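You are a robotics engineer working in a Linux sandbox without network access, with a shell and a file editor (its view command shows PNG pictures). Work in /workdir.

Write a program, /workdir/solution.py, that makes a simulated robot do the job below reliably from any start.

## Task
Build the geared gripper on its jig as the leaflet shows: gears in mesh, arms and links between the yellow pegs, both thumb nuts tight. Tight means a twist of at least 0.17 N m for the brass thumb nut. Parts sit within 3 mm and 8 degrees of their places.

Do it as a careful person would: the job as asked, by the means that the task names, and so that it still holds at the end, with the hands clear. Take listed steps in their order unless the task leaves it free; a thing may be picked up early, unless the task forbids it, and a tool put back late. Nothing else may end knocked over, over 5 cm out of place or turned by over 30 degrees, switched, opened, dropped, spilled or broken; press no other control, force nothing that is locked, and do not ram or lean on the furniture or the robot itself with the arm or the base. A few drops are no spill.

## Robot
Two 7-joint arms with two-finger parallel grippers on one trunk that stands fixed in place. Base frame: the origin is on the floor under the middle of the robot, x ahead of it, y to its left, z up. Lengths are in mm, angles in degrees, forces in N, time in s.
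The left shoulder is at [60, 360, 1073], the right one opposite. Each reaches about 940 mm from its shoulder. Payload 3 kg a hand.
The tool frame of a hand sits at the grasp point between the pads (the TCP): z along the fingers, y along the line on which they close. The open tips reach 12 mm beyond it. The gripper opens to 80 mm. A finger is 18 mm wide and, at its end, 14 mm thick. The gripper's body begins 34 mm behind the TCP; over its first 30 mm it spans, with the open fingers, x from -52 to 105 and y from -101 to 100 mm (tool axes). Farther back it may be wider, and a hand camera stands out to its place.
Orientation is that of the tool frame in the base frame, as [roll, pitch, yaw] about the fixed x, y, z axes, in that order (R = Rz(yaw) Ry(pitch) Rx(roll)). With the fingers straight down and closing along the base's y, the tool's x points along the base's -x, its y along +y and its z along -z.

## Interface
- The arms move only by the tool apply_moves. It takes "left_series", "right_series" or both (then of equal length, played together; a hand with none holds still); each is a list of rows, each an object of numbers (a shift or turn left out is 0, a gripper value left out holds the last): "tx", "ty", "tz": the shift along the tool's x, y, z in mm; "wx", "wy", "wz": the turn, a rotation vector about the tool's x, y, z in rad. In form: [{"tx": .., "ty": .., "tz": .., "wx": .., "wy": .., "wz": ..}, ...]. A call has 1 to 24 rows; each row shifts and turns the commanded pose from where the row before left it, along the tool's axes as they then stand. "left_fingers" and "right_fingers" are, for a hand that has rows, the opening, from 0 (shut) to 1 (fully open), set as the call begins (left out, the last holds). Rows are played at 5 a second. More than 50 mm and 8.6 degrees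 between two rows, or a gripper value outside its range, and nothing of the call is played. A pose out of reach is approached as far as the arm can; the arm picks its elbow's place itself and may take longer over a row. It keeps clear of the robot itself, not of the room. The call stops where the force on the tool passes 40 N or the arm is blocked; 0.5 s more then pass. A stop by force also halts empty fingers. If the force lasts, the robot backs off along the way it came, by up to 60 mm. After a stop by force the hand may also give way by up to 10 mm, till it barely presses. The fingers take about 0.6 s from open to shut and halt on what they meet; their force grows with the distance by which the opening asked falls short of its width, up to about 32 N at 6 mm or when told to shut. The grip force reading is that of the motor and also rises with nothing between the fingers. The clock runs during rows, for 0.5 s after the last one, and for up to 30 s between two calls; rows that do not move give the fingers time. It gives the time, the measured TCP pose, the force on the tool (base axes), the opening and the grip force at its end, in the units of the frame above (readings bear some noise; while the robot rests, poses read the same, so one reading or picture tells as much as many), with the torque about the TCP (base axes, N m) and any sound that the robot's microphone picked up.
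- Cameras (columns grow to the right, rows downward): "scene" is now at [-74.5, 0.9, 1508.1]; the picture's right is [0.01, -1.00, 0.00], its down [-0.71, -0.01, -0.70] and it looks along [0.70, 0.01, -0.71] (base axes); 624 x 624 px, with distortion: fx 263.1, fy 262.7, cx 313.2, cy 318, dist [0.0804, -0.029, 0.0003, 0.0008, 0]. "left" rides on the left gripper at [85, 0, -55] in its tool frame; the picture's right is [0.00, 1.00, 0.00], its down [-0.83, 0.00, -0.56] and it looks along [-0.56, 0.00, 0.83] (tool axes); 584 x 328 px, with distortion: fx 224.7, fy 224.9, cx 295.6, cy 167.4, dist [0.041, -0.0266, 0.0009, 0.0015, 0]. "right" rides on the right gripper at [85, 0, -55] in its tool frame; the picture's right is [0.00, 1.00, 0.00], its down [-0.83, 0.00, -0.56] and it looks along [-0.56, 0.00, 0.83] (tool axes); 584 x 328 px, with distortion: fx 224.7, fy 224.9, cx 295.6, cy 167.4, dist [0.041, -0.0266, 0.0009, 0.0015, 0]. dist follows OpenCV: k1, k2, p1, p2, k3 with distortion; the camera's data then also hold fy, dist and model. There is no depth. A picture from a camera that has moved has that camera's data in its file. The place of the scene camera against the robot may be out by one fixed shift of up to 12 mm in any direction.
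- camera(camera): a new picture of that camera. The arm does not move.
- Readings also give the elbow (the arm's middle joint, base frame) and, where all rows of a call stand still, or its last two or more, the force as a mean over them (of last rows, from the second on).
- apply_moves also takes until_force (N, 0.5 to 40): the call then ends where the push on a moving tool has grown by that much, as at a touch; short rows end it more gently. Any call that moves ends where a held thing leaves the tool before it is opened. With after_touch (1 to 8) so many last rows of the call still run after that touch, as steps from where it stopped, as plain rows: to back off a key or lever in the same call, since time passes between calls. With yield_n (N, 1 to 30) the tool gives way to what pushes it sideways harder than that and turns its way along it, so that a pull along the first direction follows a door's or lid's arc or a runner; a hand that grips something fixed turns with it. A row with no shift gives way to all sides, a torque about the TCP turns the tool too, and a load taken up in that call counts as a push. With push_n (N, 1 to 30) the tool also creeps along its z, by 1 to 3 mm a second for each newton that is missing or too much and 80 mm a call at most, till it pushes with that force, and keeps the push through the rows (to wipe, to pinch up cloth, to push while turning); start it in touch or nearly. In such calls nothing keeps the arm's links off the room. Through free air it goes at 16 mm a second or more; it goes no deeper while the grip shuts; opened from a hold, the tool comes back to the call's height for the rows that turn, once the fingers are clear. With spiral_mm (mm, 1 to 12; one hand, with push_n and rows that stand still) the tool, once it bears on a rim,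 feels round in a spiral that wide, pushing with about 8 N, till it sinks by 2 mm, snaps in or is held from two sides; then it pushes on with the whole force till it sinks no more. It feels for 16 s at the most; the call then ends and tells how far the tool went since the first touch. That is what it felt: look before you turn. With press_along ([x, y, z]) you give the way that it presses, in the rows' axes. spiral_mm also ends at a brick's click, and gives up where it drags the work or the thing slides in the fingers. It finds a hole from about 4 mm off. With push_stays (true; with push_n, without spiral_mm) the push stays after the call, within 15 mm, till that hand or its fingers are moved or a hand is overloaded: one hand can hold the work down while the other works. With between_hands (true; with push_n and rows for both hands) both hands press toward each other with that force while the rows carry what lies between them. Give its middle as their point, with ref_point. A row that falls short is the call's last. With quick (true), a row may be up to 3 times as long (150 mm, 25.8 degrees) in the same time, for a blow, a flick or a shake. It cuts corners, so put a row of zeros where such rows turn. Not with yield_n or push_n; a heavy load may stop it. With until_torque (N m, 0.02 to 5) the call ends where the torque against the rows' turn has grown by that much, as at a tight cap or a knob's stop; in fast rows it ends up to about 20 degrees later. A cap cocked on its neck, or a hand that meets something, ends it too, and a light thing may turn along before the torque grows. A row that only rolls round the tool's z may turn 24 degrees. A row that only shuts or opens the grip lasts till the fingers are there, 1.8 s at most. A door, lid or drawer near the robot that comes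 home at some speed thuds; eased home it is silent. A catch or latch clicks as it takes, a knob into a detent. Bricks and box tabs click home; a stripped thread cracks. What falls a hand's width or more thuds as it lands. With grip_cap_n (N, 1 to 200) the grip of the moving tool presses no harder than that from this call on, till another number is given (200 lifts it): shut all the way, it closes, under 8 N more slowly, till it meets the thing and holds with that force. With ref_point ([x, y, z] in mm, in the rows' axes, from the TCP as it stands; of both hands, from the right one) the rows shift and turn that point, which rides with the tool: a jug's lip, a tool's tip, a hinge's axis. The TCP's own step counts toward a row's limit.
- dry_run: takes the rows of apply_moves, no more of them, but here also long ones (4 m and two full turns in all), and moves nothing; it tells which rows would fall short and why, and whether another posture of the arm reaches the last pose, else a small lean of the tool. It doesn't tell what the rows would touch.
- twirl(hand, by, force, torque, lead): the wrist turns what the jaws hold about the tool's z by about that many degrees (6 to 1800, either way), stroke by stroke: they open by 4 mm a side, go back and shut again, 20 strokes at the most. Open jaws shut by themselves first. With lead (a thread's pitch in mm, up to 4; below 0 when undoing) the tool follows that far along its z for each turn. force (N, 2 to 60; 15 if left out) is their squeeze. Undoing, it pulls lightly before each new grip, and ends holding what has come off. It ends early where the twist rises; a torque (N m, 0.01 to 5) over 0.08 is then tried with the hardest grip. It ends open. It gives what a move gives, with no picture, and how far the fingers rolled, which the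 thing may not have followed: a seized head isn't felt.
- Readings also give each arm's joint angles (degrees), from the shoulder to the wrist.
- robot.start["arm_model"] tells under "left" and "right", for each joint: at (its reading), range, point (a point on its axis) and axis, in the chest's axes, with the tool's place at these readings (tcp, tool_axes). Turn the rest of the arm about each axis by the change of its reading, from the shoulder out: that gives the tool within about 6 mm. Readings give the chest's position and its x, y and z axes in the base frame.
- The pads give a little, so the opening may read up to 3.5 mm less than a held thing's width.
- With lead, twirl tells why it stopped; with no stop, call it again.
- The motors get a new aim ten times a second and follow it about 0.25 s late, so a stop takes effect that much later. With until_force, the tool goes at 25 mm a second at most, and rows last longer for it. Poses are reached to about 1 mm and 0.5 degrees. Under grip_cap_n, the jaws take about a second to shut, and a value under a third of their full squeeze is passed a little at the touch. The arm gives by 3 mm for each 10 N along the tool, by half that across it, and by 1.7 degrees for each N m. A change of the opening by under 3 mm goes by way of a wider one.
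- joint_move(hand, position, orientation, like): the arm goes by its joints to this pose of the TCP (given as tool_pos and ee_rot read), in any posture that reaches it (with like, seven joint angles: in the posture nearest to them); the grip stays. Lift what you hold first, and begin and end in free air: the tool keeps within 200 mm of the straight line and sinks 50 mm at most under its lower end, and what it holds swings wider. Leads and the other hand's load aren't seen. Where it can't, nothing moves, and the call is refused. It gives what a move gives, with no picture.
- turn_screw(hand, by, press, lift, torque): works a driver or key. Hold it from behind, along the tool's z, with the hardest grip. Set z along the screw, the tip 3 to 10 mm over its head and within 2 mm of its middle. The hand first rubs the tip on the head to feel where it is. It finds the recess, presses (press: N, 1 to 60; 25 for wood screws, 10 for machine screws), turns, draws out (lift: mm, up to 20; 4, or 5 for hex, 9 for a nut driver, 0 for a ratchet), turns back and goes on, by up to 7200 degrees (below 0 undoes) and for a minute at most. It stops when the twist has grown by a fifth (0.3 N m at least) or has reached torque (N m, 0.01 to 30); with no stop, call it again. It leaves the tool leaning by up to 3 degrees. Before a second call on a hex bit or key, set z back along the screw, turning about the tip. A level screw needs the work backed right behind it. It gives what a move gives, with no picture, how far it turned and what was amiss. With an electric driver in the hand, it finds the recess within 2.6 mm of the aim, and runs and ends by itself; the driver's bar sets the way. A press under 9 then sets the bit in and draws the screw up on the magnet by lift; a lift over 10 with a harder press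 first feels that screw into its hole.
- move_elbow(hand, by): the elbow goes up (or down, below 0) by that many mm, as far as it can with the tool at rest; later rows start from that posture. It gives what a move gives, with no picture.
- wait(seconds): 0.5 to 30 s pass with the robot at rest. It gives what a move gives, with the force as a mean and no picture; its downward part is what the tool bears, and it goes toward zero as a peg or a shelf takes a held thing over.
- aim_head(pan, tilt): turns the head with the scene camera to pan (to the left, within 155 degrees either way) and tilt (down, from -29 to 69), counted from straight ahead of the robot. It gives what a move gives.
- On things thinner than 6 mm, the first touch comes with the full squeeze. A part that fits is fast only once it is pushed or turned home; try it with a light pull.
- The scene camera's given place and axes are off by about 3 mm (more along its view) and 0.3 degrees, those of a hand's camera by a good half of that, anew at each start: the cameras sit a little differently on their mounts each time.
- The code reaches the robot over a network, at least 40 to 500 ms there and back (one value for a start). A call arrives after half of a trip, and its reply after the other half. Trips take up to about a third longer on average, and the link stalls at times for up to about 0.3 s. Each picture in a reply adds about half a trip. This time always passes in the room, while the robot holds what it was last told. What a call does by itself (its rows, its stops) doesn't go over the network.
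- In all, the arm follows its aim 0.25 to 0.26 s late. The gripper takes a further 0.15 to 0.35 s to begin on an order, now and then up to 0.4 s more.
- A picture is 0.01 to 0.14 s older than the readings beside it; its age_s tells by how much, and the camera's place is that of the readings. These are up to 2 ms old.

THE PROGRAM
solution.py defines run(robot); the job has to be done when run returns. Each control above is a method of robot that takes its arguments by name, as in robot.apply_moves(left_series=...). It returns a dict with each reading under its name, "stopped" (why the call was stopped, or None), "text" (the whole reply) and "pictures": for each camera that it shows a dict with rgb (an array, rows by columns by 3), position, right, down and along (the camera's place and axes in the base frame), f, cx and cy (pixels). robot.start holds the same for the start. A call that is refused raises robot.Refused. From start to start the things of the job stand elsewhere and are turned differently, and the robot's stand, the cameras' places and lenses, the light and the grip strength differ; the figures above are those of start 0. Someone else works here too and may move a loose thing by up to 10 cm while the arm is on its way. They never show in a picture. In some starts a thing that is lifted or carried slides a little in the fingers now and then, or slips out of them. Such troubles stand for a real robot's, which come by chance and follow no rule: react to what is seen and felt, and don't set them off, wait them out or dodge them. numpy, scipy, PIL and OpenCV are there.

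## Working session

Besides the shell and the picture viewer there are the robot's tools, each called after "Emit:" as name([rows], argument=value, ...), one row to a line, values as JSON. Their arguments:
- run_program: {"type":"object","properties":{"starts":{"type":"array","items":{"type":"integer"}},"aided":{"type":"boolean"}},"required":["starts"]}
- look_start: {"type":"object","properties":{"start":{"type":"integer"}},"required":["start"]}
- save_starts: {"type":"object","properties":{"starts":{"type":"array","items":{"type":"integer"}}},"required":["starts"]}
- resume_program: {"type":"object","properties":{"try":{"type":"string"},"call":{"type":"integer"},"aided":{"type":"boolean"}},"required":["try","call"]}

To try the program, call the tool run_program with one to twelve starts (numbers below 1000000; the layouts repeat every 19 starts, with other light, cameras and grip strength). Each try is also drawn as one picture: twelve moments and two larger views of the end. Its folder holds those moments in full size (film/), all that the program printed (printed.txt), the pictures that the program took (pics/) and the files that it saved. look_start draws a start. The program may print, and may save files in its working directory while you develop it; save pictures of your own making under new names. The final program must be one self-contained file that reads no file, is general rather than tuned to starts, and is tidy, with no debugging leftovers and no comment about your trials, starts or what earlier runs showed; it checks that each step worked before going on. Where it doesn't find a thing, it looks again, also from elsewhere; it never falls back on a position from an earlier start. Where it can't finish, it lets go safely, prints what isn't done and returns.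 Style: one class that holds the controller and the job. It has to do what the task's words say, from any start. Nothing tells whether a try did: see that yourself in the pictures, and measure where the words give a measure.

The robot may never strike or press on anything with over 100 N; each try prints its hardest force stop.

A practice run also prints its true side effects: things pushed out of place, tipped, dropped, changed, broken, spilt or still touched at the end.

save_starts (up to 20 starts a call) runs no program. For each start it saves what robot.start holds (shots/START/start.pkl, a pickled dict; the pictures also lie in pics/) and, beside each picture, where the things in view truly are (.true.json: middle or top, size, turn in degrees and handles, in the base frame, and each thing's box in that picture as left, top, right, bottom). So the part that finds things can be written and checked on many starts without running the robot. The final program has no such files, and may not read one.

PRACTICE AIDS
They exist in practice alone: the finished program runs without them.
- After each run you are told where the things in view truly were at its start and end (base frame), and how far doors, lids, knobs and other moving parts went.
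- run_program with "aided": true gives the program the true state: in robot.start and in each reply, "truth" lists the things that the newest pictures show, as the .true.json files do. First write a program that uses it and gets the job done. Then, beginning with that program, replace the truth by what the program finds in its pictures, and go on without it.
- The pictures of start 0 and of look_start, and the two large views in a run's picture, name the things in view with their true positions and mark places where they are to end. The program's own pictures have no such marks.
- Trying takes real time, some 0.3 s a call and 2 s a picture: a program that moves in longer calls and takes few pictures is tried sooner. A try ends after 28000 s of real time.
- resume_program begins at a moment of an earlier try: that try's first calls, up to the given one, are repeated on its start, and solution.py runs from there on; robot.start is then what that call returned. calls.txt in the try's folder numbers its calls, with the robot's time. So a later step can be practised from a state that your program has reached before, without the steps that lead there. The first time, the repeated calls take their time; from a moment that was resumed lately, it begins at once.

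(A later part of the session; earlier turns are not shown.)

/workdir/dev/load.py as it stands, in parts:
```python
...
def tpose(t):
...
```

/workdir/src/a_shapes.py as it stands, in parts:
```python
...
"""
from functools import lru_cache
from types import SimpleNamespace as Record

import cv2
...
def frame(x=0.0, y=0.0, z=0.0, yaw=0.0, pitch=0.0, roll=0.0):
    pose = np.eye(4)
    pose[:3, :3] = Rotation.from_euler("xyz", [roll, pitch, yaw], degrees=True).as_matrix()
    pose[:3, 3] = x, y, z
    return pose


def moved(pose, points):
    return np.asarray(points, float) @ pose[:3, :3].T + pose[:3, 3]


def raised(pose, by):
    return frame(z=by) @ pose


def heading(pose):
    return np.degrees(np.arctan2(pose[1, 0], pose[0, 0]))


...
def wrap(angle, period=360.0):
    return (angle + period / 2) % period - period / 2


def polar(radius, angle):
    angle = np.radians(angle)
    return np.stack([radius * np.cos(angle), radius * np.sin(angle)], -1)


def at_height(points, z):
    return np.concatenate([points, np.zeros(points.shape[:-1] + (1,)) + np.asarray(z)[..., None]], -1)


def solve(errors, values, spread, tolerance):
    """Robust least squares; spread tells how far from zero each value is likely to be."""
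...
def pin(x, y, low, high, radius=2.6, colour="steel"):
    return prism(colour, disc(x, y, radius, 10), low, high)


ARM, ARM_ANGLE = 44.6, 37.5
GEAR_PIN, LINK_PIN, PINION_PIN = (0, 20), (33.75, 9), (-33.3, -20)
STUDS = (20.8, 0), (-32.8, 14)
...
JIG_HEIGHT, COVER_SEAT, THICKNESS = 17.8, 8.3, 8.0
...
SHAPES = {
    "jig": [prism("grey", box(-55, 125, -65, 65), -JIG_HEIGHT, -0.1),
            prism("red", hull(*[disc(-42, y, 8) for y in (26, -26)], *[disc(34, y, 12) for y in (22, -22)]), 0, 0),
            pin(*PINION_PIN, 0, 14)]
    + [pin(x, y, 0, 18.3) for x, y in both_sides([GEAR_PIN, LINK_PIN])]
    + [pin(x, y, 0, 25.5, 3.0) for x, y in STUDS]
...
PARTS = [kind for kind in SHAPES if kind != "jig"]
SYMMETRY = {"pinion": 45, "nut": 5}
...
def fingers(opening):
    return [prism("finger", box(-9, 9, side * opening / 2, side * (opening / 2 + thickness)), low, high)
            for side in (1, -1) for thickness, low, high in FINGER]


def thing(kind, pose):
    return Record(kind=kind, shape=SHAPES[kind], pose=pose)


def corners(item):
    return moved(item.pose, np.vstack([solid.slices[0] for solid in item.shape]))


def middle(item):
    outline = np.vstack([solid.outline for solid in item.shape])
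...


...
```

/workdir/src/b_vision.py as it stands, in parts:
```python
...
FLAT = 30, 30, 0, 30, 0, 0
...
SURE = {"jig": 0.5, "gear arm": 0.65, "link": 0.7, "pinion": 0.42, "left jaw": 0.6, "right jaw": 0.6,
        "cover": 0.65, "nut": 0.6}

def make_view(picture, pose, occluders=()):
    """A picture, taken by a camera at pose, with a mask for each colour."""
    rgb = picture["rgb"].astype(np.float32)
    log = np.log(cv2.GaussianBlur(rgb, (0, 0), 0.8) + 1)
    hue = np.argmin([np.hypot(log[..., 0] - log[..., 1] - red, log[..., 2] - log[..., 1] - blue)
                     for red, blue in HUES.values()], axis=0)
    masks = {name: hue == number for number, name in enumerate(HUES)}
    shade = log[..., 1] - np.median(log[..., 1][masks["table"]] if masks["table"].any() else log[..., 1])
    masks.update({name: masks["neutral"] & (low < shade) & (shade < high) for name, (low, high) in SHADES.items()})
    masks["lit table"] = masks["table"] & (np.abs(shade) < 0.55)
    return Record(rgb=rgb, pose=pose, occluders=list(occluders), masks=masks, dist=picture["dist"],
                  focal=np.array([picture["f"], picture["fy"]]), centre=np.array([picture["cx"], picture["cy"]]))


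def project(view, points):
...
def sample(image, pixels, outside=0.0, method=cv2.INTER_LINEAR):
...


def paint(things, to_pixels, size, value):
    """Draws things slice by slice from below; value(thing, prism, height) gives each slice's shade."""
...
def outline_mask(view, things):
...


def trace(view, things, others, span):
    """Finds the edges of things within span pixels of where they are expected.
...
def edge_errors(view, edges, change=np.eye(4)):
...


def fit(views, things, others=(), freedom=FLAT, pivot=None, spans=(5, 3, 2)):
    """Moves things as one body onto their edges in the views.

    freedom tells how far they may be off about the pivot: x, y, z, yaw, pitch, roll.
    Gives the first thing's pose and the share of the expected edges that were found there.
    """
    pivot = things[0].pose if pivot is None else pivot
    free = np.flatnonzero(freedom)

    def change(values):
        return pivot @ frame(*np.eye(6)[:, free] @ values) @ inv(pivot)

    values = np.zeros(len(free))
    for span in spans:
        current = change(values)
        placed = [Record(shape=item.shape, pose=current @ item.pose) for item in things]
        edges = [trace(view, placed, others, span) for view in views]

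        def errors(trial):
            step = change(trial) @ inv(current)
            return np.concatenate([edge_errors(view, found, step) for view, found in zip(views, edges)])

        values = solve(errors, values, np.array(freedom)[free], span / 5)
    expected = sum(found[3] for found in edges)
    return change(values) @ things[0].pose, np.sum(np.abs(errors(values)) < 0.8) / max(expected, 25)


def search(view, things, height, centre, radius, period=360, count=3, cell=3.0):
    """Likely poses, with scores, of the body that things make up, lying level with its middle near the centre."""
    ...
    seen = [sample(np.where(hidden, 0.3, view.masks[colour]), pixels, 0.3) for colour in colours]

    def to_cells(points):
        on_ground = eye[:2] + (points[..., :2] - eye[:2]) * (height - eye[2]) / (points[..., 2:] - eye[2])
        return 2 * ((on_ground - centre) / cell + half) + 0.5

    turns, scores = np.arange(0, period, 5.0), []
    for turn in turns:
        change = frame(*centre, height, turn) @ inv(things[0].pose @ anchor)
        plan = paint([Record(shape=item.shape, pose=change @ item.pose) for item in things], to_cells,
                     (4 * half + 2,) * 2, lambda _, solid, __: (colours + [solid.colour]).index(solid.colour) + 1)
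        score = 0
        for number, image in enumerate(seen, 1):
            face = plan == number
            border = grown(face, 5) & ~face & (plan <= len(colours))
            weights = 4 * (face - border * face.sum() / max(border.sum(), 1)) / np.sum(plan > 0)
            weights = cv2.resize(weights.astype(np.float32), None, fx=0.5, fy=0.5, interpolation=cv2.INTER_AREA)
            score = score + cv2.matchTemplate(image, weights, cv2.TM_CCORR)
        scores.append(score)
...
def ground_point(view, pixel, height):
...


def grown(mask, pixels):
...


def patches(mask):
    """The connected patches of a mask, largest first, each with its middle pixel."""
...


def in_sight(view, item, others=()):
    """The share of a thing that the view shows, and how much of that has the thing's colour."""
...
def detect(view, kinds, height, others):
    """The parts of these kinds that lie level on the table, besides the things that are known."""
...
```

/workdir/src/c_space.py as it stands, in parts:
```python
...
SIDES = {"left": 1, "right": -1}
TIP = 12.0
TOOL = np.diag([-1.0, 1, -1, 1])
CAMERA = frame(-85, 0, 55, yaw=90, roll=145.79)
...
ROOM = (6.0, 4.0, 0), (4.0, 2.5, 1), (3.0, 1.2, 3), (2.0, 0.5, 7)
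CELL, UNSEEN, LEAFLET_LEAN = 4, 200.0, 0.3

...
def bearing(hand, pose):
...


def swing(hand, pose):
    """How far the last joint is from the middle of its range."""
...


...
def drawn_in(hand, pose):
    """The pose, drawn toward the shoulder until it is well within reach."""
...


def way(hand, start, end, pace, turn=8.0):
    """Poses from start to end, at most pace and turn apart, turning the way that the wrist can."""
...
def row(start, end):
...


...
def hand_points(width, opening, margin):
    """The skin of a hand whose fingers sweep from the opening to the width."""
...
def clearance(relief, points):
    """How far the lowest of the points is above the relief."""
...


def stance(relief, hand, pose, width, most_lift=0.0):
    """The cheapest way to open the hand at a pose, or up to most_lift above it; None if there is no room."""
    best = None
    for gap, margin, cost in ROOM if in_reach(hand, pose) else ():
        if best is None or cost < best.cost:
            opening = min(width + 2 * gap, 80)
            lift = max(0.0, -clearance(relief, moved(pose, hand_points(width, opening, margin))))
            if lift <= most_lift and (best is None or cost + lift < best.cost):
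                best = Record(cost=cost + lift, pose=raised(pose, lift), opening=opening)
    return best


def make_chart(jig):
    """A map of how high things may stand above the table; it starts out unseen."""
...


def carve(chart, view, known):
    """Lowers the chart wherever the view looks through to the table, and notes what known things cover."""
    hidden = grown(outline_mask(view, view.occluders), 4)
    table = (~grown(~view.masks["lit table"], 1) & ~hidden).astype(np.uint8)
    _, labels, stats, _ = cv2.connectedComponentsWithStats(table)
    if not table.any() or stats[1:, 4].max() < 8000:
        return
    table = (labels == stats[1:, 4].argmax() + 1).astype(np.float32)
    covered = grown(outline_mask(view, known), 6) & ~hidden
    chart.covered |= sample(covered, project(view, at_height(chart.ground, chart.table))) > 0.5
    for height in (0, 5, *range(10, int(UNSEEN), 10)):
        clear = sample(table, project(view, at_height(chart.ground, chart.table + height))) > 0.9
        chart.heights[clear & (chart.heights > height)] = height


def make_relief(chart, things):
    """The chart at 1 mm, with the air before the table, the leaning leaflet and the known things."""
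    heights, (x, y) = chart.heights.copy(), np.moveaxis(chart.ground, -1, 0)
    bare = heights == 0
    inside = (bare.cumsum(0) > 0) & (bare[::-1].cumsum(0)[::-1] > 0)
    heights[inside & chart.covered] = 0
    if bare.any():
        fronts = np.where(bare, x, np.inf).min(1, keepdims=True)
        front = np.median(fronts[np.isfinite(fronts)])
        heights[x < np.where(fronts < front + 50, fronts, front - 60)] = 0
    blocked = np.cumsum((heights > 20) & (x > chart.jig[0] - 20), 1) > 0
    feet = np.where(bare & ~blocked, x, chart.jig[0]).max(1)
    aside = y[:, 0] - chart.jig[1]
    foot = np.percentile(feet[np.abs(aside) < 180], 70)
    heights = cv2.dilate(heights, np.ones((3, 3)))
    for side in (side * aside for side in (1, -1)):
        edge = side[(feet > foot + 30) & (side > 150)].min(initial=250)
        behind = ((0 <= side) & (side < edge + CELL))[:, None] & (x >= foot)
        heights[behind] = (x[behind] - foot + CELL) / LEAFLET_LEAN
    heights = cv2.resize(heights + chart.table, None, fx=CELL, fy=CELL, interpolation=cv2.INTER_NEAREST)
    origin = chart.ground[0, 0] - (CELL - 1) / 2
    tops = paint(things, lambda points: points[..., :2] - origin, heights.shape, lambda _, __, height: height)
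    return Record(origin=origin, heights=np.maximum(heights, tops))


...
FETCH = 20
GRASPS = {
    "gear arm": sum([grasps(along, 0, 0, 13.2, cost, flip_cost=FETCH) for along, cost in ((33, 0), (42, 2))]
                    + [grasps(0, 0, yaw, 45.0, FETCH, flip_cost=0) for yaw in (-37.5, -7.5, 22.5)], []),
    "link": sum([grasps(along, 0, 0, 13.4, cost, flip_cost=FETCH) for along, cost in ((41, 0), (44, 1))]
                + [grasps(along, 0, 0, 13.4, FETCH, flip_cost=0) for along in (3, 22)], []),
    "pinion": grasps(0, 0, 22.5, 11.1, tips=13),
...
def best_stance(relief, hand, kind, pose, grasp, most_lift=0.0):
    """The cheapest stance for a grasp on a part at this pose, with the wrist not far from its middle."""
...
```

View /workdir/pics/a.png

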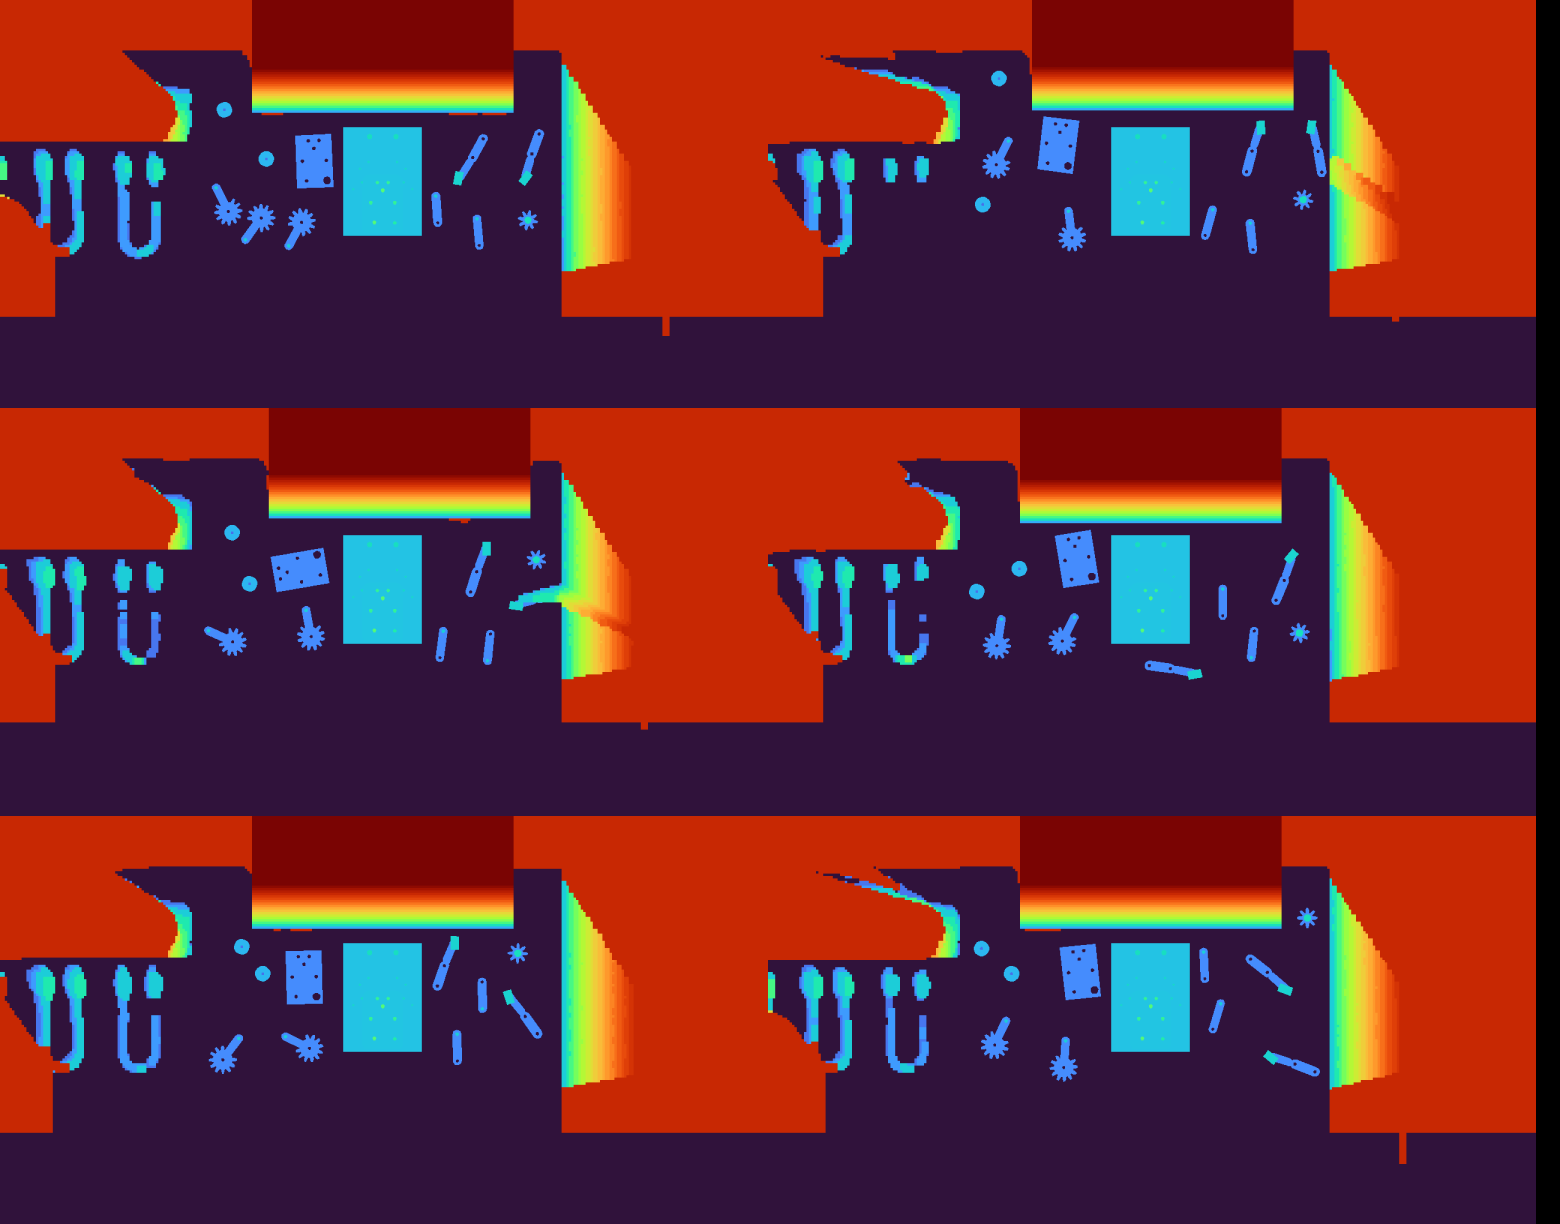

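```bash
cd /workdir && python - <<'E'
s=open('/workdir/src/c_space.py').read()
s=s.replace('''    table = (labels == stats[1:, 4].argmax() + 1).astype(np.float32)
    covered = grown(outline_mask(view, known), 6) & ~hidden
    chart.covered |= sample(covered, project(view, at_height(chart.ground, chart.table))) > 0.5
    for height in (0, 5, *range(10, int(UNSEEN), 10)):
        clear = sample(table, project(view, at_height(chart.ground, chart.table + height))) > 0.9
''','''    table = labels == stats[1:, 4].argmax() + 1
    covered = grown(outline_mask(view, known), 6) & ~hidden
    chart.covered |= sample(covered, project(view, at_height(chart.ground, chart.table))) > 0.5
    for height in (0, 5, *range(10, int(UNSEEN), 10)):
        pixels = project(view, at_height(chart.ground, chart.table + height))
        clear = sample(table | (covered & (height >= 40)), pixels) > 0.9
''')
s=s.replace('''    inside = (bare.cumsum(0) > 0) & (bare[::-1].cumsum(0)[::-1] > 0)
    heights[inside & chart.covered] = 0
    if bare.any():
''','''    if bare.any():
        top = cv2.fillConvexPoly(np.zeros(bare.shape, np.uint8), cv2.convexHull(np.argwhere(bare)[:, ::-1].astype(np.int32)), 1)
        heights[(top > 0) & chart.covered] = 0
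''')
s=s.replace('''& (x >= foot)
        heights[behind] = (x[behind] - foot + CELL) / LEAFLET_LEAN''','''& (x >= foot - 2 * CELL)
        heights[behind] = np.maximum(x[behind] - foot + CELL, 0) / LEAFLET_LEAN''')
open('/workdir/src/c_space.py','w').write(s)
E
cat > src/d_job.py <<'E'
# ---------------------------------------------------------------- the job


def seat(kind, place, z=0.0, yaw=0.0, entry=18.3):
    """A part's place in the jig's frame; entry is how far above it the part first meets a pin."""
    return Record(kind=kind, pose=frame(*place, z, yaw), entry=entry)


# In the order of the leaflet.
SEATS = {
    "left gear arm": seat("gear arm", GEAR_PIN, yaw=ARM_ANGLE),
    "right gear arm": seat("gear arm", np.multiply(GEAR_PIN, (1, -1)), yaw=-ARM_ANGLE),
    "pinion": seat("pinion", PINION_PIN, entry=14),
    "left link": seat("link", LINK_PIN, yaw=ARM_ANGLE),
    "right link": seat("link", np.multiply(LINK_PIN, (1, -1)), yaw=-ARM_ANGLE),
    "left jaw": seat("left jaw", polar(ARM, ARM_ANGLE) + GEAR_PIN, THICKNESS, entry=12),
    "right jaw": seat("right jaw", (polar(ARM, ARM_ANGLE) + GEAR_PIN) * (1, -1), THICKNESS, entry=12),
    "cover": seat("cover", (0, 0), COVER_SEAT, entry=17.7),
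    "front nut": seat("nut", STUDS[0], COVER_SEAT + THICKNESS, entry=9.2),
    "rear nut": seat("nut", STUDS[1], COVER_SEAT + THICKNESS, entry=9.2),
}
OPEN, HOVER, MOST_DROP = 80.0, 55.0, 3.6
TIGHT, PITCH = 0.25, 1.0
# A held part can slide only between the pads.
SLIDE = 10, 0, 5, 0, 15, 0


class Builder:
    """Works with one hand at a time while the other is parked. A setback raises RuntimeError."""

    def __init__(self, robot):
        self.robot, self.state = robot, robot.start
        self.hand = "left"
        self.correction = {hand: np.eye(4) for hand in SIDES}
        self.bias = {hand: (camera_pose(robot.start["pictures"][hand]) @ inv(CAMERA))[:3, 3] - self.read("tool_pos", hand)
                     for hand in SIDES}
        self.jig = self.chart = self.held = None
        self.loose, self.mounted, self.done = [], {}, []

    # ------------------------------------------------------------ moving

    def read(self, name, hand=None):
        return np.array(self.state[f"{hand or self.hand}_{name}"], float)

    def pose(self):
        return frame(*self.read("tool_pos") + self.bias[self.hand], *self.read("ee_rot")[::-1]) @ TOOL

    def play(self, rows, opening=None, **options):
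        """Plays rows; tells whether they ran to their end."""
        if opening is not None:
            options[self.hand + "_fingers"] = min(opening / OPEN, 1.0)
        for first in range(0, len(rows), 24):
            self.state = self.robot.apply_moves(**{self.hand + "_series": rows[first:first + 24]}, **options)
            if self.held and self.read("gripper_width") < self.held.width - 4:
                kind, self.held = self.held.kind, None
                raise RuntimeError(f"the {kind} slipped out of the fingers")
            if self.state["stopped"]:
                return False
        return True

    def follow(self, poses, rest=0, **options):
        return self.play([row(start, end) for start, end in zip(poses, poses[1:])] + [{}] * rest, **options)

    def go(self, target, rest=0, **options):
        """Moves straight through free air."""
        for _ in range(3):
            if not self.follow(way(self.hand, self.pose(), target, 25 if self.held else 45), rest, **options):
                self.play([{}])
                raise RuntimeError(f"the {self.hand} hand was stopped: {self.state['stopped']}")
            if near(self.pose(), target, 5, 3):
                return
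        raise RuntimeError(f"the {self.hand} hand falls short of {target[:3, 3].round()}")

    def travel(self, target, **options):
        """Goes up, across by the shortest way that is clear, and down."""
        start, relief = self.pose(), self.relief()
        lowest = max(start[2, 3], target[2, 3], self.chart.table + 65)
        detours = sorted(product((0, 20, 50, 100, 170), (0, 40, 80, 130)), key=sum)
        for margin, (lift, back) in [*product((5.0, 0.5), detours), (None, (max(0, self.chart.table + 240 - lowest), 80))]:
            ends = [raised(pose, lowest + lift - pose[2, 3]) for pose in (start, target)]
            route = [ends[0], frame(-back) @ ends[0], frame(-back) @ ends[1], ends[1]]
            if margin is None or self.is_clear(relief, route, margin):
                break
        for stop, following in zip(route, [*route[1:], target]):
            if not near(stop, self.pose(), 3, 2) and not near(stop, following, 3, 2):
                self.go(stop)
        self.go(target, rest=2, **options)

    def is_clear(self, relief, route, margin):
        points = hand_points(0, round(float(self.read("gripper_width"))), margin)
        load = corners(thing(self.held.kind, self.held.offset)) if self.held else np.zeros((1, 3))
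        return all(clearance(relief, moved(pose, points)) > margin and clearance(relief, moved(pose, load)) > margin
                   for start, end in zip(route, route[1:]) for pose in way(self.hand, start, end, 12))

    def lower(self, target, pace, force, point=(0, 0, 0)):
        """Goes down gently, bringing a point of the hand to its place in the target; tells whether it got there."""
        start = self.pose()
        if near(start, target, np.inf, 0.35):
            target = frame(*moved(target, point) - moved(start, point)) @ start
        return self.follow(way(self.hand, start, target, pace), until_force=force)

    def sink(self, depth, pace, force):
        start = self.pose()
        return self.follow(way(self.hand, start, raised(start, -depth), pace), until_force=force)

    def release(self, opening):
        self.held = None
        self.play([{}], opening=opening)

    def park(self):
        rest = frame(420, 470 * SIDES[self.hand], max(1000, self.chart.table + 260 if self.chart else 0))
        (self.travel if self.chart else self.go)(rest, opening=OPEN)

    def use(self, hand):
        if hand != self.hand:
            self.park()
            self.hand = hand

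    # ------------------------------------------------------------ seeing

    def assembly(self, without=None):
        return [self.jig] + [thing(SEATS[name].kind, self.jig.pose @ pose)
                             for name, pose in self.mounted.items() if name != without]

    def relief(self, without=()):
        return make_relief(self.chart, self.assembly() + [part for part in self.loose if id(part) not in map(id, without)])

    def look(self):
        picture = self.robot.camera(camera=self.hand)["pictures"][self.hand]
        camera = camera_pose(picture)
        hand = camera @ inv(CAMERA)
        view = make_view(picture, camera @ self.correction[self.hand],
                         [Record(shape=fingers(self.read("gripper_width")), pose=hand)])
        view.hand = hand
        return view

    def load(self, view):
        return [thing(self.held.kind, view.hand @ self.held.offset)] if self.held else []

    def find_jig(self):
        start = self.pose()
        for y in (None, 0, -200, 200, 400):
            if y is not None:
                self.go(frame(560, y, start[2, 3]), rest=2)
            self.jig = spot_jig(self.look())
            if self.jig:
                return
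        raise RuntimeError("the jig is not to be seen")

    def locate_jig(self, view, freedom=FLAT):
        """Follows the jig, which is not fixed to the table."""
        things, others = self.assembly(), self.load(view)
        pose, quality = fit([view], things, others, freedom)
        if quality < SURE["jig"]:
            guesses = search(view, things, self.jig.pose[2, 3], middle(self.jig), 120)
            pose, quality = max((fit([view], carried(things, guess), others, freedom, spans=(9, 5, 3, 2))
                                 for guess, _ in guesses), key=lambda result: result[1])
        if quality < SURE["jig"]:
            raise RuntimeError("the jig is not where it was")
        self.jig = thing("jig", pose)

    def feel_height(self):
        """Touches a bare spot of the jig's plate with the shut fingers."""
        for height in (130, 90):
            self.go(drawn_in(self.hand, raised(self.jig.pose, height)), rest=2)
            self.locate_jig(self.look(), (30, 30, 30, 30, 0, 0))
        spot = self.jig.pose @ frame(-20, 48 * SIDES[self.hand], TIP + 35)
        self.go(spot, opening=0)
        if self.sink(60, 2, 3):
            raise RuntimeError("the fingers do not meet the jig")
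        self.jig.pose[2, 3] = self.pose()[2, 3] - TIP
        self.go(raised(self.pose(), 70))
        self.chart = make_chart(self.jig)

    def calibrate(self):
        """Finds how the hand's camera sits on its mount, from several views of the jig."""
        facing = bearing(self.hand, self.jig.pose)
        x, y, z = self.jig.pose[:3, 3]
        stations = [frame(x, y, z + height, facing + turn) @ frame(-back)
                    for turn, height, back in ((0, 150, 30), (-55, 92, 10), (0, 62, 0), (55, 92, 10))]
        views, poses = [], []
        for station in stations + [frame(x - 55, y + 110 * SIDES[self.hand], z + 150)]:
            self.go(drawn_in(self.hand, station), rest=2, opening=OPEN)
            views.append(self.look())
            self.locate_jig(views[-1], (30, 30, 10, 30, 0, 0))
            poses.append(self.jig.pose.copy())
            self.jig.pose[2, 3] = z
        self.correction[self.hand], self.jig.pose, quality = adjust_camera(views, poses, self.jig.pose)
        if quality < 0.6:
            self.correction[self.hand] = np.eye(4)
            raise RuntimeError("the views of the jig do not agree")
        for view in views:
            carve(self.chart, view, [self.jig])

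    def scan(self, anew=None):
        """Brings the list of loose parts and the chart up to date with what the hand sees."""
        view = self.look()
        view.occluders += self.load(view)
        fixed, known, doubtful = self.assembly(), [], []
        for part in self.loose:
            others = fixed + [other for other in self.loose if other is not part]
            shown, coloured = in_sight(view, part, others)
            part.fresh = False
            if shown < 0.75 and part is not anew or norm(middle(part) - view.pose[:3, 3]) > 380:
                known.append(part)
                continue
            pose, quality = fit([view], [part], others)
            if quality > SURE[part.kind] and part is not anew:
                part.pose = pose
                known.append(part)
            elif coloured > 0.45 and part is not anew:
                doubtful.append(part)
        found = detect(view, PARTS, self.chart.table, fixed + known)
        for part in found:
            part.fresh = norm(middle(part) - view.pose[:3, 3]) < 230
        self.loose = known + found + [part for part in doubtful
                                      if all(norm(middle(part) - middle(new)) > 25 for new in found)]
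        carve(self.chart, view, fixed + self.loose)

    def survey(self, wanted=None, turn=0):
        """Looks over the hand's side of the table, until a part of the wanted kind is known."""
        side, (x, y, _) = SIDES[self.hand], middle(self.jig)
        for ahead, aside, height, yaw in LOOKOUTS:
            if any(part.kind == wanted for part in self.loose):
                return
            self.travel(drawn_in(self.hand, frame(x + ahead, y + side * aside, self.chart.table + height,
                                                  side * yaw + turn)), opening=OPEN)
            self.scan()

    def seek(self, kind):
        for turn in (0, 35, -35):
            for hand in sorted(SIDES, key=lambda other: other != self.hand):
                if not any(part.kind == kind for part in self.loose):
                    self.use(hand)
                    self.survey(kind, turn)
        if not any(part.kind == kind for part in self.loose):
            raise RuntimeError(f"no {kind} is to be seen")

    # ------------------------------------------------------------ planning

    def seat(self, name):
        """Where a part is to go, as its mounted neighbours lie."""
        pose, mounted = SEATS[name].pose, self.mounted
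        if name == "right gear arm":
            pose = pose @ frame(yaw=np.clip(ARM_ANGLE - heading(mounted["left gear arm"]), -0.7, 0.7))
        elif name == "pinion":
            pose = pose @ frame(yaw=-1.5 * (heading(mounted["right gear arm"]) + ARM_ANGLE))
        elif name.endswith("jaw"):
            side = name.split()[0]
            first, second = (complex(*moved(mounted[f"{side} {part}"], (ARM, 0, 0))[:2]) for part in ("gear arm", "link"))
            span = complex(JAW_SPAN[0], JAW_SPAN[1] * SIDES[side])
            centre = (first + second) / 2
            pose = (frame(centre.real, centre.imag, THICKNESS, np.angle((second - first) / span, deg=True))
                    @ frame(-span.real / 2, -span.imag / 2))
        return self.jig.pose @ pose

    def holds(self, relief, kind, pose, most_lift=0.0, mounting=False):
        """All the ways to have a hand on a part at this pose, cheapest first."""
        found = []
        for hand, grasp in product(SIDES, GRASPS[kind]):
            if not mounting or grasp.cost < FETCH and (grasp.upright or kind != "nut"):
                option = best_stance(relief, hand, kind, pose, grasp, most_lift)
                found += [Record(hand=hand, grasp=grasp, stance=option, cost=option.cost + grasp.cost)] if option else []
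        return sorted(found, key=lambda hold: hold.cost)

    def takes(self, part, without=()):
        found = self.holds(self.relief([part, *without]), part.kind, part.pose)
        for take in found:
            take.part, take.onward = part, None
            away = norm((take.stance.pose - self.pose())[:2, 3]) / 100 + abs(wrap(heading(take.stance.pose) - heading(self.pose()))) / 30
            take.cost += 1.5 if take.hand != self.hand else min(away, 1.0)
        return found

    def plan(self, name):
        """The part to take next and how; one that can't go straight to its seat is first laid elsewhere."""
        kind = SEATS[name].kind
        self.seek(kind)
        parts = [part for part in self.loose if part.kind == kind]
        mounts = self.holds(self.relief(), kind, self.seat(name), MOST_DROP, mounting=True)
        if not mounts:
            raise RuntimeError(f"no hand has room to mount the {name}")
        takes = sorted((take for part in parts for take in self.takes(part)), key=lambda take: take.cost)
        direct = [(take.cost + mount.stance.cost, take) for take, mount in product(takes, mounts)
                  if take.hand == mount.hand and take.grasp is mount.grasp]
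        if direct:
            return min(direct, key=lambda option: option[0])[1]
        for take in takes[:8]:
            take.onward = mounts[:8]
            if self.free_spot(take.part, take.hand, take.grasp, take.onward):
                return take
        for part, other in product(parts, self.loose):
            if other is not part and norm(middle(other) - middle(part)) < 120 and self.takes(part, [other]):
                takes += sorted(self.takes(other), key=lambda take: take.cost)[:1]
        if not takes:
            raise RuntimeError(f"no hand has room to take the {kind}")
        takes[0].onward = []
        return takes[0]

    def free_spot(self, part, hand, grasp, onward):
        """A stance that lays a part on the bare table, such that one of the onward holds can take it."""
        relief, best = self.relief([part]), None
        bare = ndimage.binary_erosion(self.chart.heights == 0, iterations=3)
        room = ndimage.distance_transform_edt(relief.heights[::CELL, ::CELL] < self.chart.table + 1) * CELL
        spots = self.chart.ground[::6, ::6][(bare & (room > 20))[::6, ::6]]
        origin = self.chart.ground[0, 0]
        home = thing(part.kind, frame())
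        for spot in sorted(spots, key=lambda spot: norm(spot - moved(self.jig.pose, (-60, 0, 0))[:2]))[:120]:
            for yaw in sorted(range(0, SYMMETRY.get(part.kind, 360), 30), key=lambda yaw: abs(wrap(yaw))):
                pose = frame(*spot, self.chart.table, yaw) @ frame(*-middle(home)[:2])
                columns, rows = np.rint((moved(pose, corners(home))[:, :2] - origin) / CELL).astype(int).T
                if not bare[rows, columns].all() or room[rows, columns].min() < 12:
                    continue
                down = best_stance(relief, hand, part.kind, pose, grasp, 0.5)
                ups = [(best_stance(relief, hold.hand, part.kind, pose, hold.grasp), hold) for hold in onward if down]
                costs = [up.cost + hold.cost - onward[0].cost for up, hold in ups if up] if onward else [0]
                if down and costs and (best is None or down.cost + min(costs) < best.cost):
                    best = Record(cost=down.cost + min(costs), pose=down.pose, opening=down.opening)
                    if best.cost < 1:
                        return best
        return best

    # ------------------------------------------------------------ handling parts

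    def pick(self, name):
        """Takes the next part for this seat, after a last look from right above it."""
        for looks in range(9):
            take = self.plan(name)
            hover = raised(take.stance.pose, HOVER)
            if take.part.fresh and take.hand == self.hand and near(self.pose(), hover, 25, 25):
                break
            self.use(take.hand)
            self.travel(hover, opening=OPEN)
            self.scan(anew=take.part)
        else:
            raise RuntimeError(f"the {take.part.kind} does not stay in sight")
        part, target = take.part, take.stance.pose
        part.fresh = False
        self.go(hover, opening=take.stance.opening, rest=2)
        if not all(self.lower(raised(target, height), pace, 6) for height, pace in ((26, 5), (10, 4), (0, 3))):
            raise RuntimeError(f"the fingers met something beside the {part.kind}")
        self.play([{}], opening=0)
        width = self.read("gripper_width")
        if not -3.5 < width - take.grasp.width < 1:
            self.release(take.stance.opening)
            raise RuntimeError(f"the fingers shut to {width} mm on the {part.kind}")
        self.loose = [other for other in self.loose if other is not part]
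        self.held = Record(kind=part.kind, width=width, grasp=take.grasp)
        self.measure_hold(part, target)
        return take

    def measure_hold(self, part, target):
        """Notes how the part lies in the fingers while it is still level on the table."""
        view, held = self.look(), self.held
        pose = view.hand @ inv(held.grasp.pose) @ frame(*held.grasp.pose[:3, 3])
        along = moved(inv(view.hand), target[:3, 3])[0]
        pose = frame(*pose[:3, 3] + along * view.hand[:3, 0], heading(pose)) @ frame(*-held.grasp.pose[:3, 3])
        pose[2, 3] = part.pose[2, 3]
        others = self.assembly() + self.loose
        fitted, quality = fit([view], [thing(part.kind, pose)], others, (3, 1, 0, 0 if part.kind in SYMMETRY else 1, 0, 0))
        pose = fitted if quality > SURE[part.kind] and near(fitted, pose, 3, 3) else pose
        held.offset = held.first = inv(view.hand) @ pose
        held.reference = inv(view.hand) @ fit([view], [thing(part.kind, pose)], others, SLIDE, view.hand)[0]

    def check_hold(self, view):
        """Follows the part if it has slid in the fingers."""
        held, others = self.held, self.assembly() + self.loose
        expected = held.offset @ inv(held.first) @ held.reference
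        pose, quality = fit([view], [thing(held.kind, view.hand @ expected)], others, SLIDE, view.hand, (6, 3, 2))
        slid = inv(view.hand) @ pose @ inv(held.reference) @ held.first
        if quality > SURE[held.kind] and not near(slid, held.offset, 0.8, 2):
            held.offset = slid
        return quality

    def put_down(self, onward=()):
        """Lays the held part on a free spot of the table."""
        held = self.held
        for _ in range(3):
            grasp = Record(pose=inv(held.offset), width=held.grasp.width)
            spot = (self.free_spot(held, self.hand, grasp, onward) or self.free_spot(held, self.hand, grasp, ())
                    or self.free_spot(held, self.hand, held.grasp, ()))
            if not spot:
                raise RuntimeError(f"there is no free spot for the {held.kind}")
            if near(self.pose(), raised(spot.pose, HOVER), 10, 10):
                break
            self.travel(raised(spot.pose, HOVER))
            self.scan()
        self.travel(raised(spot.pose, HOVER))
        if self.lower(raised(spot.pose, 8), 5, 5):
            self.sink(7.7, 1.5, 3)
        lying = self.pose() @ held.offset
        self.release(spot.opening)
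        self.loose.append(thing(held.kind, frame(*lying[:2, 3], self.chart.table, heading(lying))))
        self.go(raised(self.pose(), HOVER))

    def approach(self, name):
        """The stance that holds the part on its seat, or as little above it as the fingers allow."""
        grasp = Record(pose=inv(self.held.offset), width=self.held.grasp.width)
        if self.held.kind == "nut":
            start = self.strokes(name)[0]
            return Record(pose=frame(*self.seat(name)[:3, 3], heading(start.pose) - heading(grasp.pose)) @ grasp.pose,
                          opening=start.opening, lift=0)
        found = best_stance(self.relief(), self.hand, self.held.kind, self.seat(name), grasp, MOST_DROP)
        if not found:
            raise RuntimeError(f"there is no room to mount the {name} as it is held")
        return found

    def bring_over(self, name):
        """Holds the part just over its pins, by a close look at the jig and at the part."""
        for looks in range(5):
            target = self.approach(name)
            underside = (target.pose @ self.held.offset)[2, 3] - self.jig.pose[2, 3]
            hover = raised(target.pose, 34 - underside)
            if looks and near(self.pose(), hover, 8, 6):
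                break
            self.travel(hover)
            view = self.look()
            self.locate_jig(view)
            self.check_hold(view)
        else:
            raise RuntimeError(f"the place of the {name} does not hold still")
        point = self.held.offset[:3, 3]
        entry = raised(target.pose, SEATS[name].entry + 1.2 - target.lift)
        self.go(hover)
        for _ in range(4):
            if not all(self.lower(raised(entry, height), 2, 5, point) for height in (3.5, 0)):
                raise RuntimeError(f"the {name} met something over its place")
            if norm((moved(self.pose(), point) - moved(entry, point))[:2]) < 0.4:
                break
        return target

    def mount(self, name):
        """Slips the held part over its pins and checks that it lies on its seat."""
        target = self.bring_over(name)
        if not self.sink(self.pose()[2, 3] - target.pose[2, 3], 1.5, 4) and self.pose()[2, 3] > target.pose[2, 3] + 1:
            raise RuntimeError(f"the {name} does not go down")
        lying = self.pose() @ self.held.offset
        self.release(target.opening)
        self.mounted[name] = inv(self.jig.pose) @ raised(lying, -target.lift)
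        self.mounted[name] = frame(*self.mounted[name][:2, 3], SEATS[name].pose[2, 3], heading(self.mounted[name]))
        self.verify(name)

    def verify(self, name):
        self.go(raised(self.pose(), 35))
        self.play([{}, {}], opening=OPEN)
        view, kind = self.look(), SEATS[name].kind
        self.locate_jig(view)
        for other, pose in self.mounted.items():
            item = thing(SEATS[other].kind, self.jig.pose @ pose)
            pose, quality = fit([view], [item], self.assembly(other))
            good = quality > SURE[item.kind] and self.is_seated(other, pose)
            if good and (other == name or in_sight(view, item, self.assembly(other))[0] > 0.5):
                self.mounted[other] = inv(self.jig.pose) @ pose
            elif other == name:
                raise RuntimeError(f"the {name} is not on its seat")

    def is_seated(self, name, pose):
        off = inv(self.seat(name)) @ pose
        kind = SEATS[name].kind
        return norm(off[:2, 3]) < 1.5 and abs(wrap(heading(off), SYMMETRY.get(kind, 360))) < (7 if kind in SYMMETRY else 3)

    # ------------------------------------------------------------ nuts

    def strokes(self, name):
        """The stances of the longest clockwise turn that the hand has room for on a nut, 10 degrees apart."""
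        relief, grasp = make_relief(self.chart, self.assembly(name) + self.loose), GRASPS["nut"][0]
        place = self.seat(name)
        first = bearing(self.hand, place) - 45 * SIDES[self.hand] + 140
        options = [stance(relief, self.hand, frame(*place[:3, 3], first - turn) @ grasp.pose, grasp.width, MOST_DROP,
                          ROOM[2:3]) for turn in range(0, 281, 10)]
        longest = max((list(run) for free, run in groupby(options, bool) if free), key=len, default=[])
        if len(longest) < 7:
            raise RuntimeError(f"there is no room to turn the {name}")
        return longest

    def turn(self, axis, angle, pace, torque):
        """Turns the nut clockwise about the upright axis, following its thread; gives the angle turned."""
        start, hub = self.pose(), frame(*axis)
        turns = np.linspace(0, angle, int(np.ceil(angle / pace)) + 1)
        self.follow([hub @ frame(z=-PITCH * turn / 360, yaw=-turn) @ inv(hub) @ start for turn in turns],
                    until_torque=torque)
        return swing(self.hand, start) - swing(self.hand, self.pose())

    def twist(self):
        readings = []
        for _ in range(3):
            self.play([{}])
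            readings.append(self.read("wrist_torque")[2])
        return np.mean(readings)

    def screw_on(self, name):
        """Sets the held nut on its stud and turns it down, stroke by stroke, until it is tight."""
        self.bring_over(name)
        if self.sink(9, 1, 3):
            raise RuntimeError(f"the {name} does not meet its stud")
        self.sink(0.3 * (5 - self.read("force")[2]), 1, 10)
        axis, turned = (self.pose() @ self.held.offset)[:3, 3], 0.0
        for _ in range(40):
            strokes = self.strokes(name)
            room = swing(self.hand, self.pose()) - swing(self.hand, strokes[-1].pose)
            stroke = self.turn(axis, room - 30, 8, 0.1)
            twist = self.twist()
            while 0.07 < twist < TIGHT and room - stroke > 3:
                stroke += self.turn(axis, min(room - stroke, 12), 1.5, max(TIGHT - twist, 0.04))
                twist = self.twist()
            turned += stroke
            self.release(strokes[0].opening)
            self.mounted[name] = raised(SEATS[name].pose, 0)
            if twist >= TIGHT:
                self.verify(name)
                print(f"{name}: tight with {twist:.2f} N m after {turned / 360:.1f} turns")
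                return
            if turned > 9 * 360:
                break
            axis = self.regrip(name)
        raise RuntimeError(f"the {name} does not get tight")

    def regrip(self, name):
        """Swings the open hand back round the nut and grips it again; gives the stud's place."""
        strokes = self.strokes(name)
        back = swing(self.hand, strokes[0].pose) - swing(self.hand, self.pose())
        count = int(np.ceil(back / 23))
        self.play([{"wz": -np.radians(back) / count}] * count + [{}])
        view = self.look()
        view.occluders.append(self.assembly()[-1])
        held, self.mounted = self.mounted, {other: pose for other, pose in self.mounted.items() if other != name}
        self.locate_jig(view)
        self.mounted = held
        strokes = self.strokes(name)
        target = raised(strokes[0].pose, max(option.lift for option in strokes) - strokes[0].lift + 0.8)
        for _ in range(3):
            if not near(self.pose(), target, 0.35, 1):
                self.lower(target, 2, 8)
        self.play([{}], opening=0)
        if self.read("gripper_width") < GRASPS["nut"][0].width - 4:
            raise RuntimeError(f"the {name} is not on its stud")
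        return self.pose()[:3, 3]

    # ------------------------------------------------------------ the whole job

    def prepare(self):
        self.hand = "right"
        self.park()
        self.hand = "left"
        self.find_jig()
        self.feel_height()
        for hand in SIDES:
            if hand != self.hand:
                self.use(hand)
                self.travel(drawn_in(hand, raised(self.jig.pose, 150) @ frame(-30)))
            self.calibrate()
            self.survey()

    def place(self, name):
        for _ in range(5):
            take = self.pick(name)
            if take.onward is None:
                return (self.screw_on if SEATS[name].kind == "nut" else self.mount)(name)
            self.put_down(take.onward)
        raise RuntimeError(f"no grip on the {name} suits its seat")

    def recover(self):
        """Gets the hand free and empty, and looks at what lies below it."""
        self.go(raised(self.pose(), max(0, self.chart.table + 85 - self.pose()[2, 3])))
        if self.held:
            self.put_down()
        self.go(raised(self.pose(), 40), opening=OPEN, rest=2)
        self.scan()

    def build(self):
        self.prepare()
        for name in SEATS:
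            for attempt in range(6):
                try:
                    if attempt:
                        self.recover()
                    self.place(name)
                    self.done.append(name)
                    break
                except RuntimeError as setback:
                    print(f"{name}: {setback}")
                    if name in self.mounted:
                        return
            else:
                return


def run(robot):
    builder = Builder(robot)
    try:
        builder.build()
    except (RuntimeError, robot.Refused) as failure:
        print("stopped:", failure)
    builder.park()
    missing = [name for name in SEATS if name not in builder.done]
    print("not done: " + ", ".join(missing) if missing else "the gripper is built")
E
python - <<'E'
s=open('/workdir/src/a_shapes.py').read()
s=s.replace("from functools import lru_cache\n","from functools import lru_cache\nfrom itertools import groupby, product\n")
s=s.replace('''def polar(''','''def near(pose, other, distance, angle):
    turn = np.degrees(np.arccos(np.clip((np.sum(pose[:3, :3] * other[:3, :3]) - 1) / 2, -1, 1)))
    return norm(pose[:3, 3] - other[:3, 3]) < distance and turn < angle


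def polar(''')
s=s.replace("ARM, ARM_ANGLE = 44.6, 37.5","ARM, ARM_ANGLE, JAW_SPAN = 44.6, 37.5, (33.75, -11)")
s=s.replace('''    return Record(kind=kind, shape=SHAPES[kind], pose=pose)
''','''    return Record(kind=kind, shape=SHAPES[kind], pose=pose, fresh=False)


def carried(things, pose):
    """The things, moved as one body that brings the first of them to the pose."""
    return [thing(item.kind, pose @ inv(things[0].pose) @ item.pose) for item in things]
''')
open('/workdir/src/a_shapes.py','w').write(s)
s=open('/workdir/src/b_vision.py').read()
s=s.replace('''def make_view(''','''def camera_pose(picture):
    pose = frame(*picture["position"])
    pose[:3, :3] = Rotation.from_matrix(np.transpose([picture[axis] for axis in ("right", "down", "along")])).as_matrix()
    return pose


def make_view(''')
s=s.replace('''        current = change(values)
        placed = [Record(shape=item.shape, pose=current @ item.pose) for item in things]
        edges = [trace(view, placed, others, span) for view in views]
''','''        current = change(values)
        edges = [trace(view, carried(things, current @ things[0].pose), others, span) for view in views]
''')
s=s.replace('''        change = frame(*centre, height, turn) @ inv(things[0].pose @ anchor)
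        plan = paint([Record(shape=item.shape, pose=change @ item.pose) for item in things], to_cells,
                     (4 * half + 2,) * 2, lambda''','''        plan = paint(carried(things, frame(*centre, height, turn) @ inv(anchor)), to_cells, (4 * half + 2,) * 2,
                     lambda''')
s+='''def spot_jig(view):
    """The jig, found by its red plate, whose size in the picture also tells its height; or None."""
    plate = cv2.contourArea(SHAPES["jig"][1].outline.astype(np.float32))
    for patch, _ in patches(view.masks["red"])[:4]:
        rim = cv2.convexHull(cv2.findNonZero(patch.astype(np.uint8)))[:, 0].astype(float)
        below = np.array([ground_point(view, pixel, view.pose[2, 3] - 100)[:2] for pixel in rim], np.float32)
        height = view.pose[2, 3] - 100 * np.sqrt(plate / max(cv2.contourArea(below), 1))
        if not 80 < view.pose[2, 3] - height < 500:
            continue
        centre = ground_point(view, rim.mean(0), height)
        for guess, score in search(view, [thing("jig", frame())], height, centre, 60, count=1):
            pose, quality = fit([view], [thing("jig", guess)], (), (30, 30, 30, 30, 0, 0), spans=(6, 4, 2))
            if score > 0.35 and quality > 0.7:
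                return thing("jig", pose)
    return None


def adjust_camera(views, guesses, jig):
    """The correction of the camera's pose that makes views of the jig agree.

    Sets the views right, and also gives the jig's pose and the share of its edges that fit.
    """
    reported, values = [view.pose for view in views], np.zeros(9)

    def jig_pose(trial):
        return jig @ frame(*trial[6:8], 0, trial[8])

    def errors(trial):
        for view, pose in zip(views, reported):
            view.pose = pose @ frame(*trial[:6])
        return np.concatenate([edge_errors(view, found, jig_pose(trial) @ inv(guess))
                               for view, found, guess in zip(views, edges, guesses)])

    for tolerance in (5, 0.4, 0.4):
        edges = [trace(view, [thing("jig", guess)], (), 2) for view, guess in zip(views, guesses)]
        values = solve(errors, values, (10, 10, 10, 1, 1, 1, 30, 30, 30), tolerance)
        quality = np.sum(np.abs(errors(values)) < 0.8) / sum(found[3] for found in edges)
        guesses = [jig_pose(values)] * len(views)
    return frame(*values[:6]), jig_pose(values), quality


'''
open('/workdir/src/b_vision.py','w').write(s)
s=open('/workdir/src/c_space.py').read()
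s=s.replace("def stance(relief, hand, pose, width, most_lift=0.0):","def stance(relief, hand, pose, width, most_lift=0.0, rooms=ROOM):").replace("in ROOM if in_reach","in rooms if in_reach")
s=s.replace("pose=raised(pose, lift), opening=opening)","pose=raised(pose, lift), lift=lift, opening=opening)")
s=s.replace('''CELL, UNSEEN''','''# Where a hand looks over its side of the table: ahead of the jig, aside of it, above the table, turned outward.
LOOKOUTS = (-90, 110, 170, 0), (20, 130, 170, 0), (20, 270, 170, 0), (-90, 270, 170, 0), (-40, 470, 280, -30)
CELL, UNSEEN''')
open('/workdir/src/c_space.py','w').write(s)
E
cd dev && cat > j1.py <<'E'
from load import *
import json
for st in range(19):
    S=pickle.load(open(f'/workdir/shots/{st}/start.pkl','rb')); p=S['pictures']['left']; c=camera_pose(p); H=c@inv(CAMERA)
    v=make_view(p,c,[Record(shape=fingers(80),pose=H)]); t0=time.time(); J=spot_jig(v)
    T=[tpose(t) for f in glob.glob(f'/workdir/shots/{st}/pics/*.true.json') for t in json.load(open(f))['things'] if t['name']=='gripper jig']
    R=frame(*S['left_tool_pos'],*S['left_ee_rot'][::-1])@TOOL
    print(st,None if J is None else (J.pose[:3,3]-(T[0].pose[:3,3] if T else 0),round(heading(J.pose),1)),round(time.time()-t0,1),(H-R)[:3,3],np.degrees(Rotation.from_matrix((inv(R)@H)[:3,:3]).as_rotvec()))
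E
python j1.py
```

```text
0 (array([-2.48, -0.06, -2.77]), np.float64(-0.0)) 0.8 [-0.2   0.83 -0.3 ] [-0.05  0.    0.05]
1 (array([-2.76, -1.28, -1.75]), np.float64(-0.2)) 0.9 [-1.08 -0.44 -0.52] [-0.04  0.08 -0.13]
2 (array([630.52,  41.08, 757.35]), np.float64(0.1)) 0.6 [-0.15  0.71 -0.48] [-0.04  0.05 -0.03]
3 (array([-3.09, -1.29,  3.2 ]), np.float64(-0.1)) 0.8 [ 0.19 -0.6  -0.51] [ 0.03  0.01 -0.09]
4 (array([-5.73, -2.49,  1.77]), np.float64(-0.1)) 0.9 [-0.93  0.08 -0.55] [-0.01  0.03 -0.01]
5 (array([630.88, -12.64, 756.17]), np.float64(-0.0)) 0.6 [-0.09 -0.75 -0.64] [0.01 0.1  0.03]
6 (array([-2.38,  0.2 ,  0.35]), np.float64(0.1)) 0.6 [-0.57 -0.28 -0.35] [ 0.   -0.03  0.08]
7 (array([-5.26, -2.73,  0.8 ]), np.float64(-0.1)) 0.7 [-0.3  -0.73 -0.5 ] [-0.03  0.   -0.06]
8 (array([-1.17, -0.9 ,  0.47]), np.float64(-0.1)) 1.2 [-0.48 -0.17 -0.47] [-0.01 -0.02 -0.05]
9 (array([-3.42,  0.06,  1.83]), np.float64(0.1)) 0.8 [ 0.46  0.45 -0.46] [0.01 0.04 0.02]
10 (array([-1.93, -1.02, -0.44]), np.float64(-0.2)) 0.6 [ 0.45  0.07 -0.48] [ 0.01  0.06 -0.09]
11 (array([685.21, -11.06, 755.7 ]), np.float64(-0.1)) 0.8 [-0.34 -0.6  -0.31] [-0.04 -0.06  0.02]
12 (array([ 0.84, -1.62, -0.72]), np.float64(-0.1)) 1.0 [ 0.61 -0.71 -0.38] [ 0.01 -0.01 -0.02]
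13 (array([-0.95,  3.87, -0.18]), np.float64(0.1)) 0.8 [ 0.01  0.85 -0.33] [-0.06 -0.11  0.07]
14 (array([-0.62, -0.91,  2.25]), np.float64(0.1)) 0.8 [ 0.64 -0.31 -0.54] [ 0.03 -0.04  0.07]
15 (array([-5.26,  0.55,  5.16]), np.float64(-0.1)) 0.8 [ 0.03  1.03 -0.45] [-0.06 -0.03  0.03]
16 (array([-0.15, -3.08, -1.55]), np.float64(0.1)) 0.7 [-0.48  0.14 -0.63] [-0.1   0.09  0.03]
17 (array([ 0.36, -1.92,  0.03]), np.float64(-0.2)) 0.7 [-0.82 -0.43 -0.58] [ 0.02 -0.08 -0.1 ]
18 (array([627.06, -11.17, 759.05]), np.float64(-0.1)) 0.7 [-0.7  -0.16 -0.4 ] [-0.03 -0.    0.01]
```

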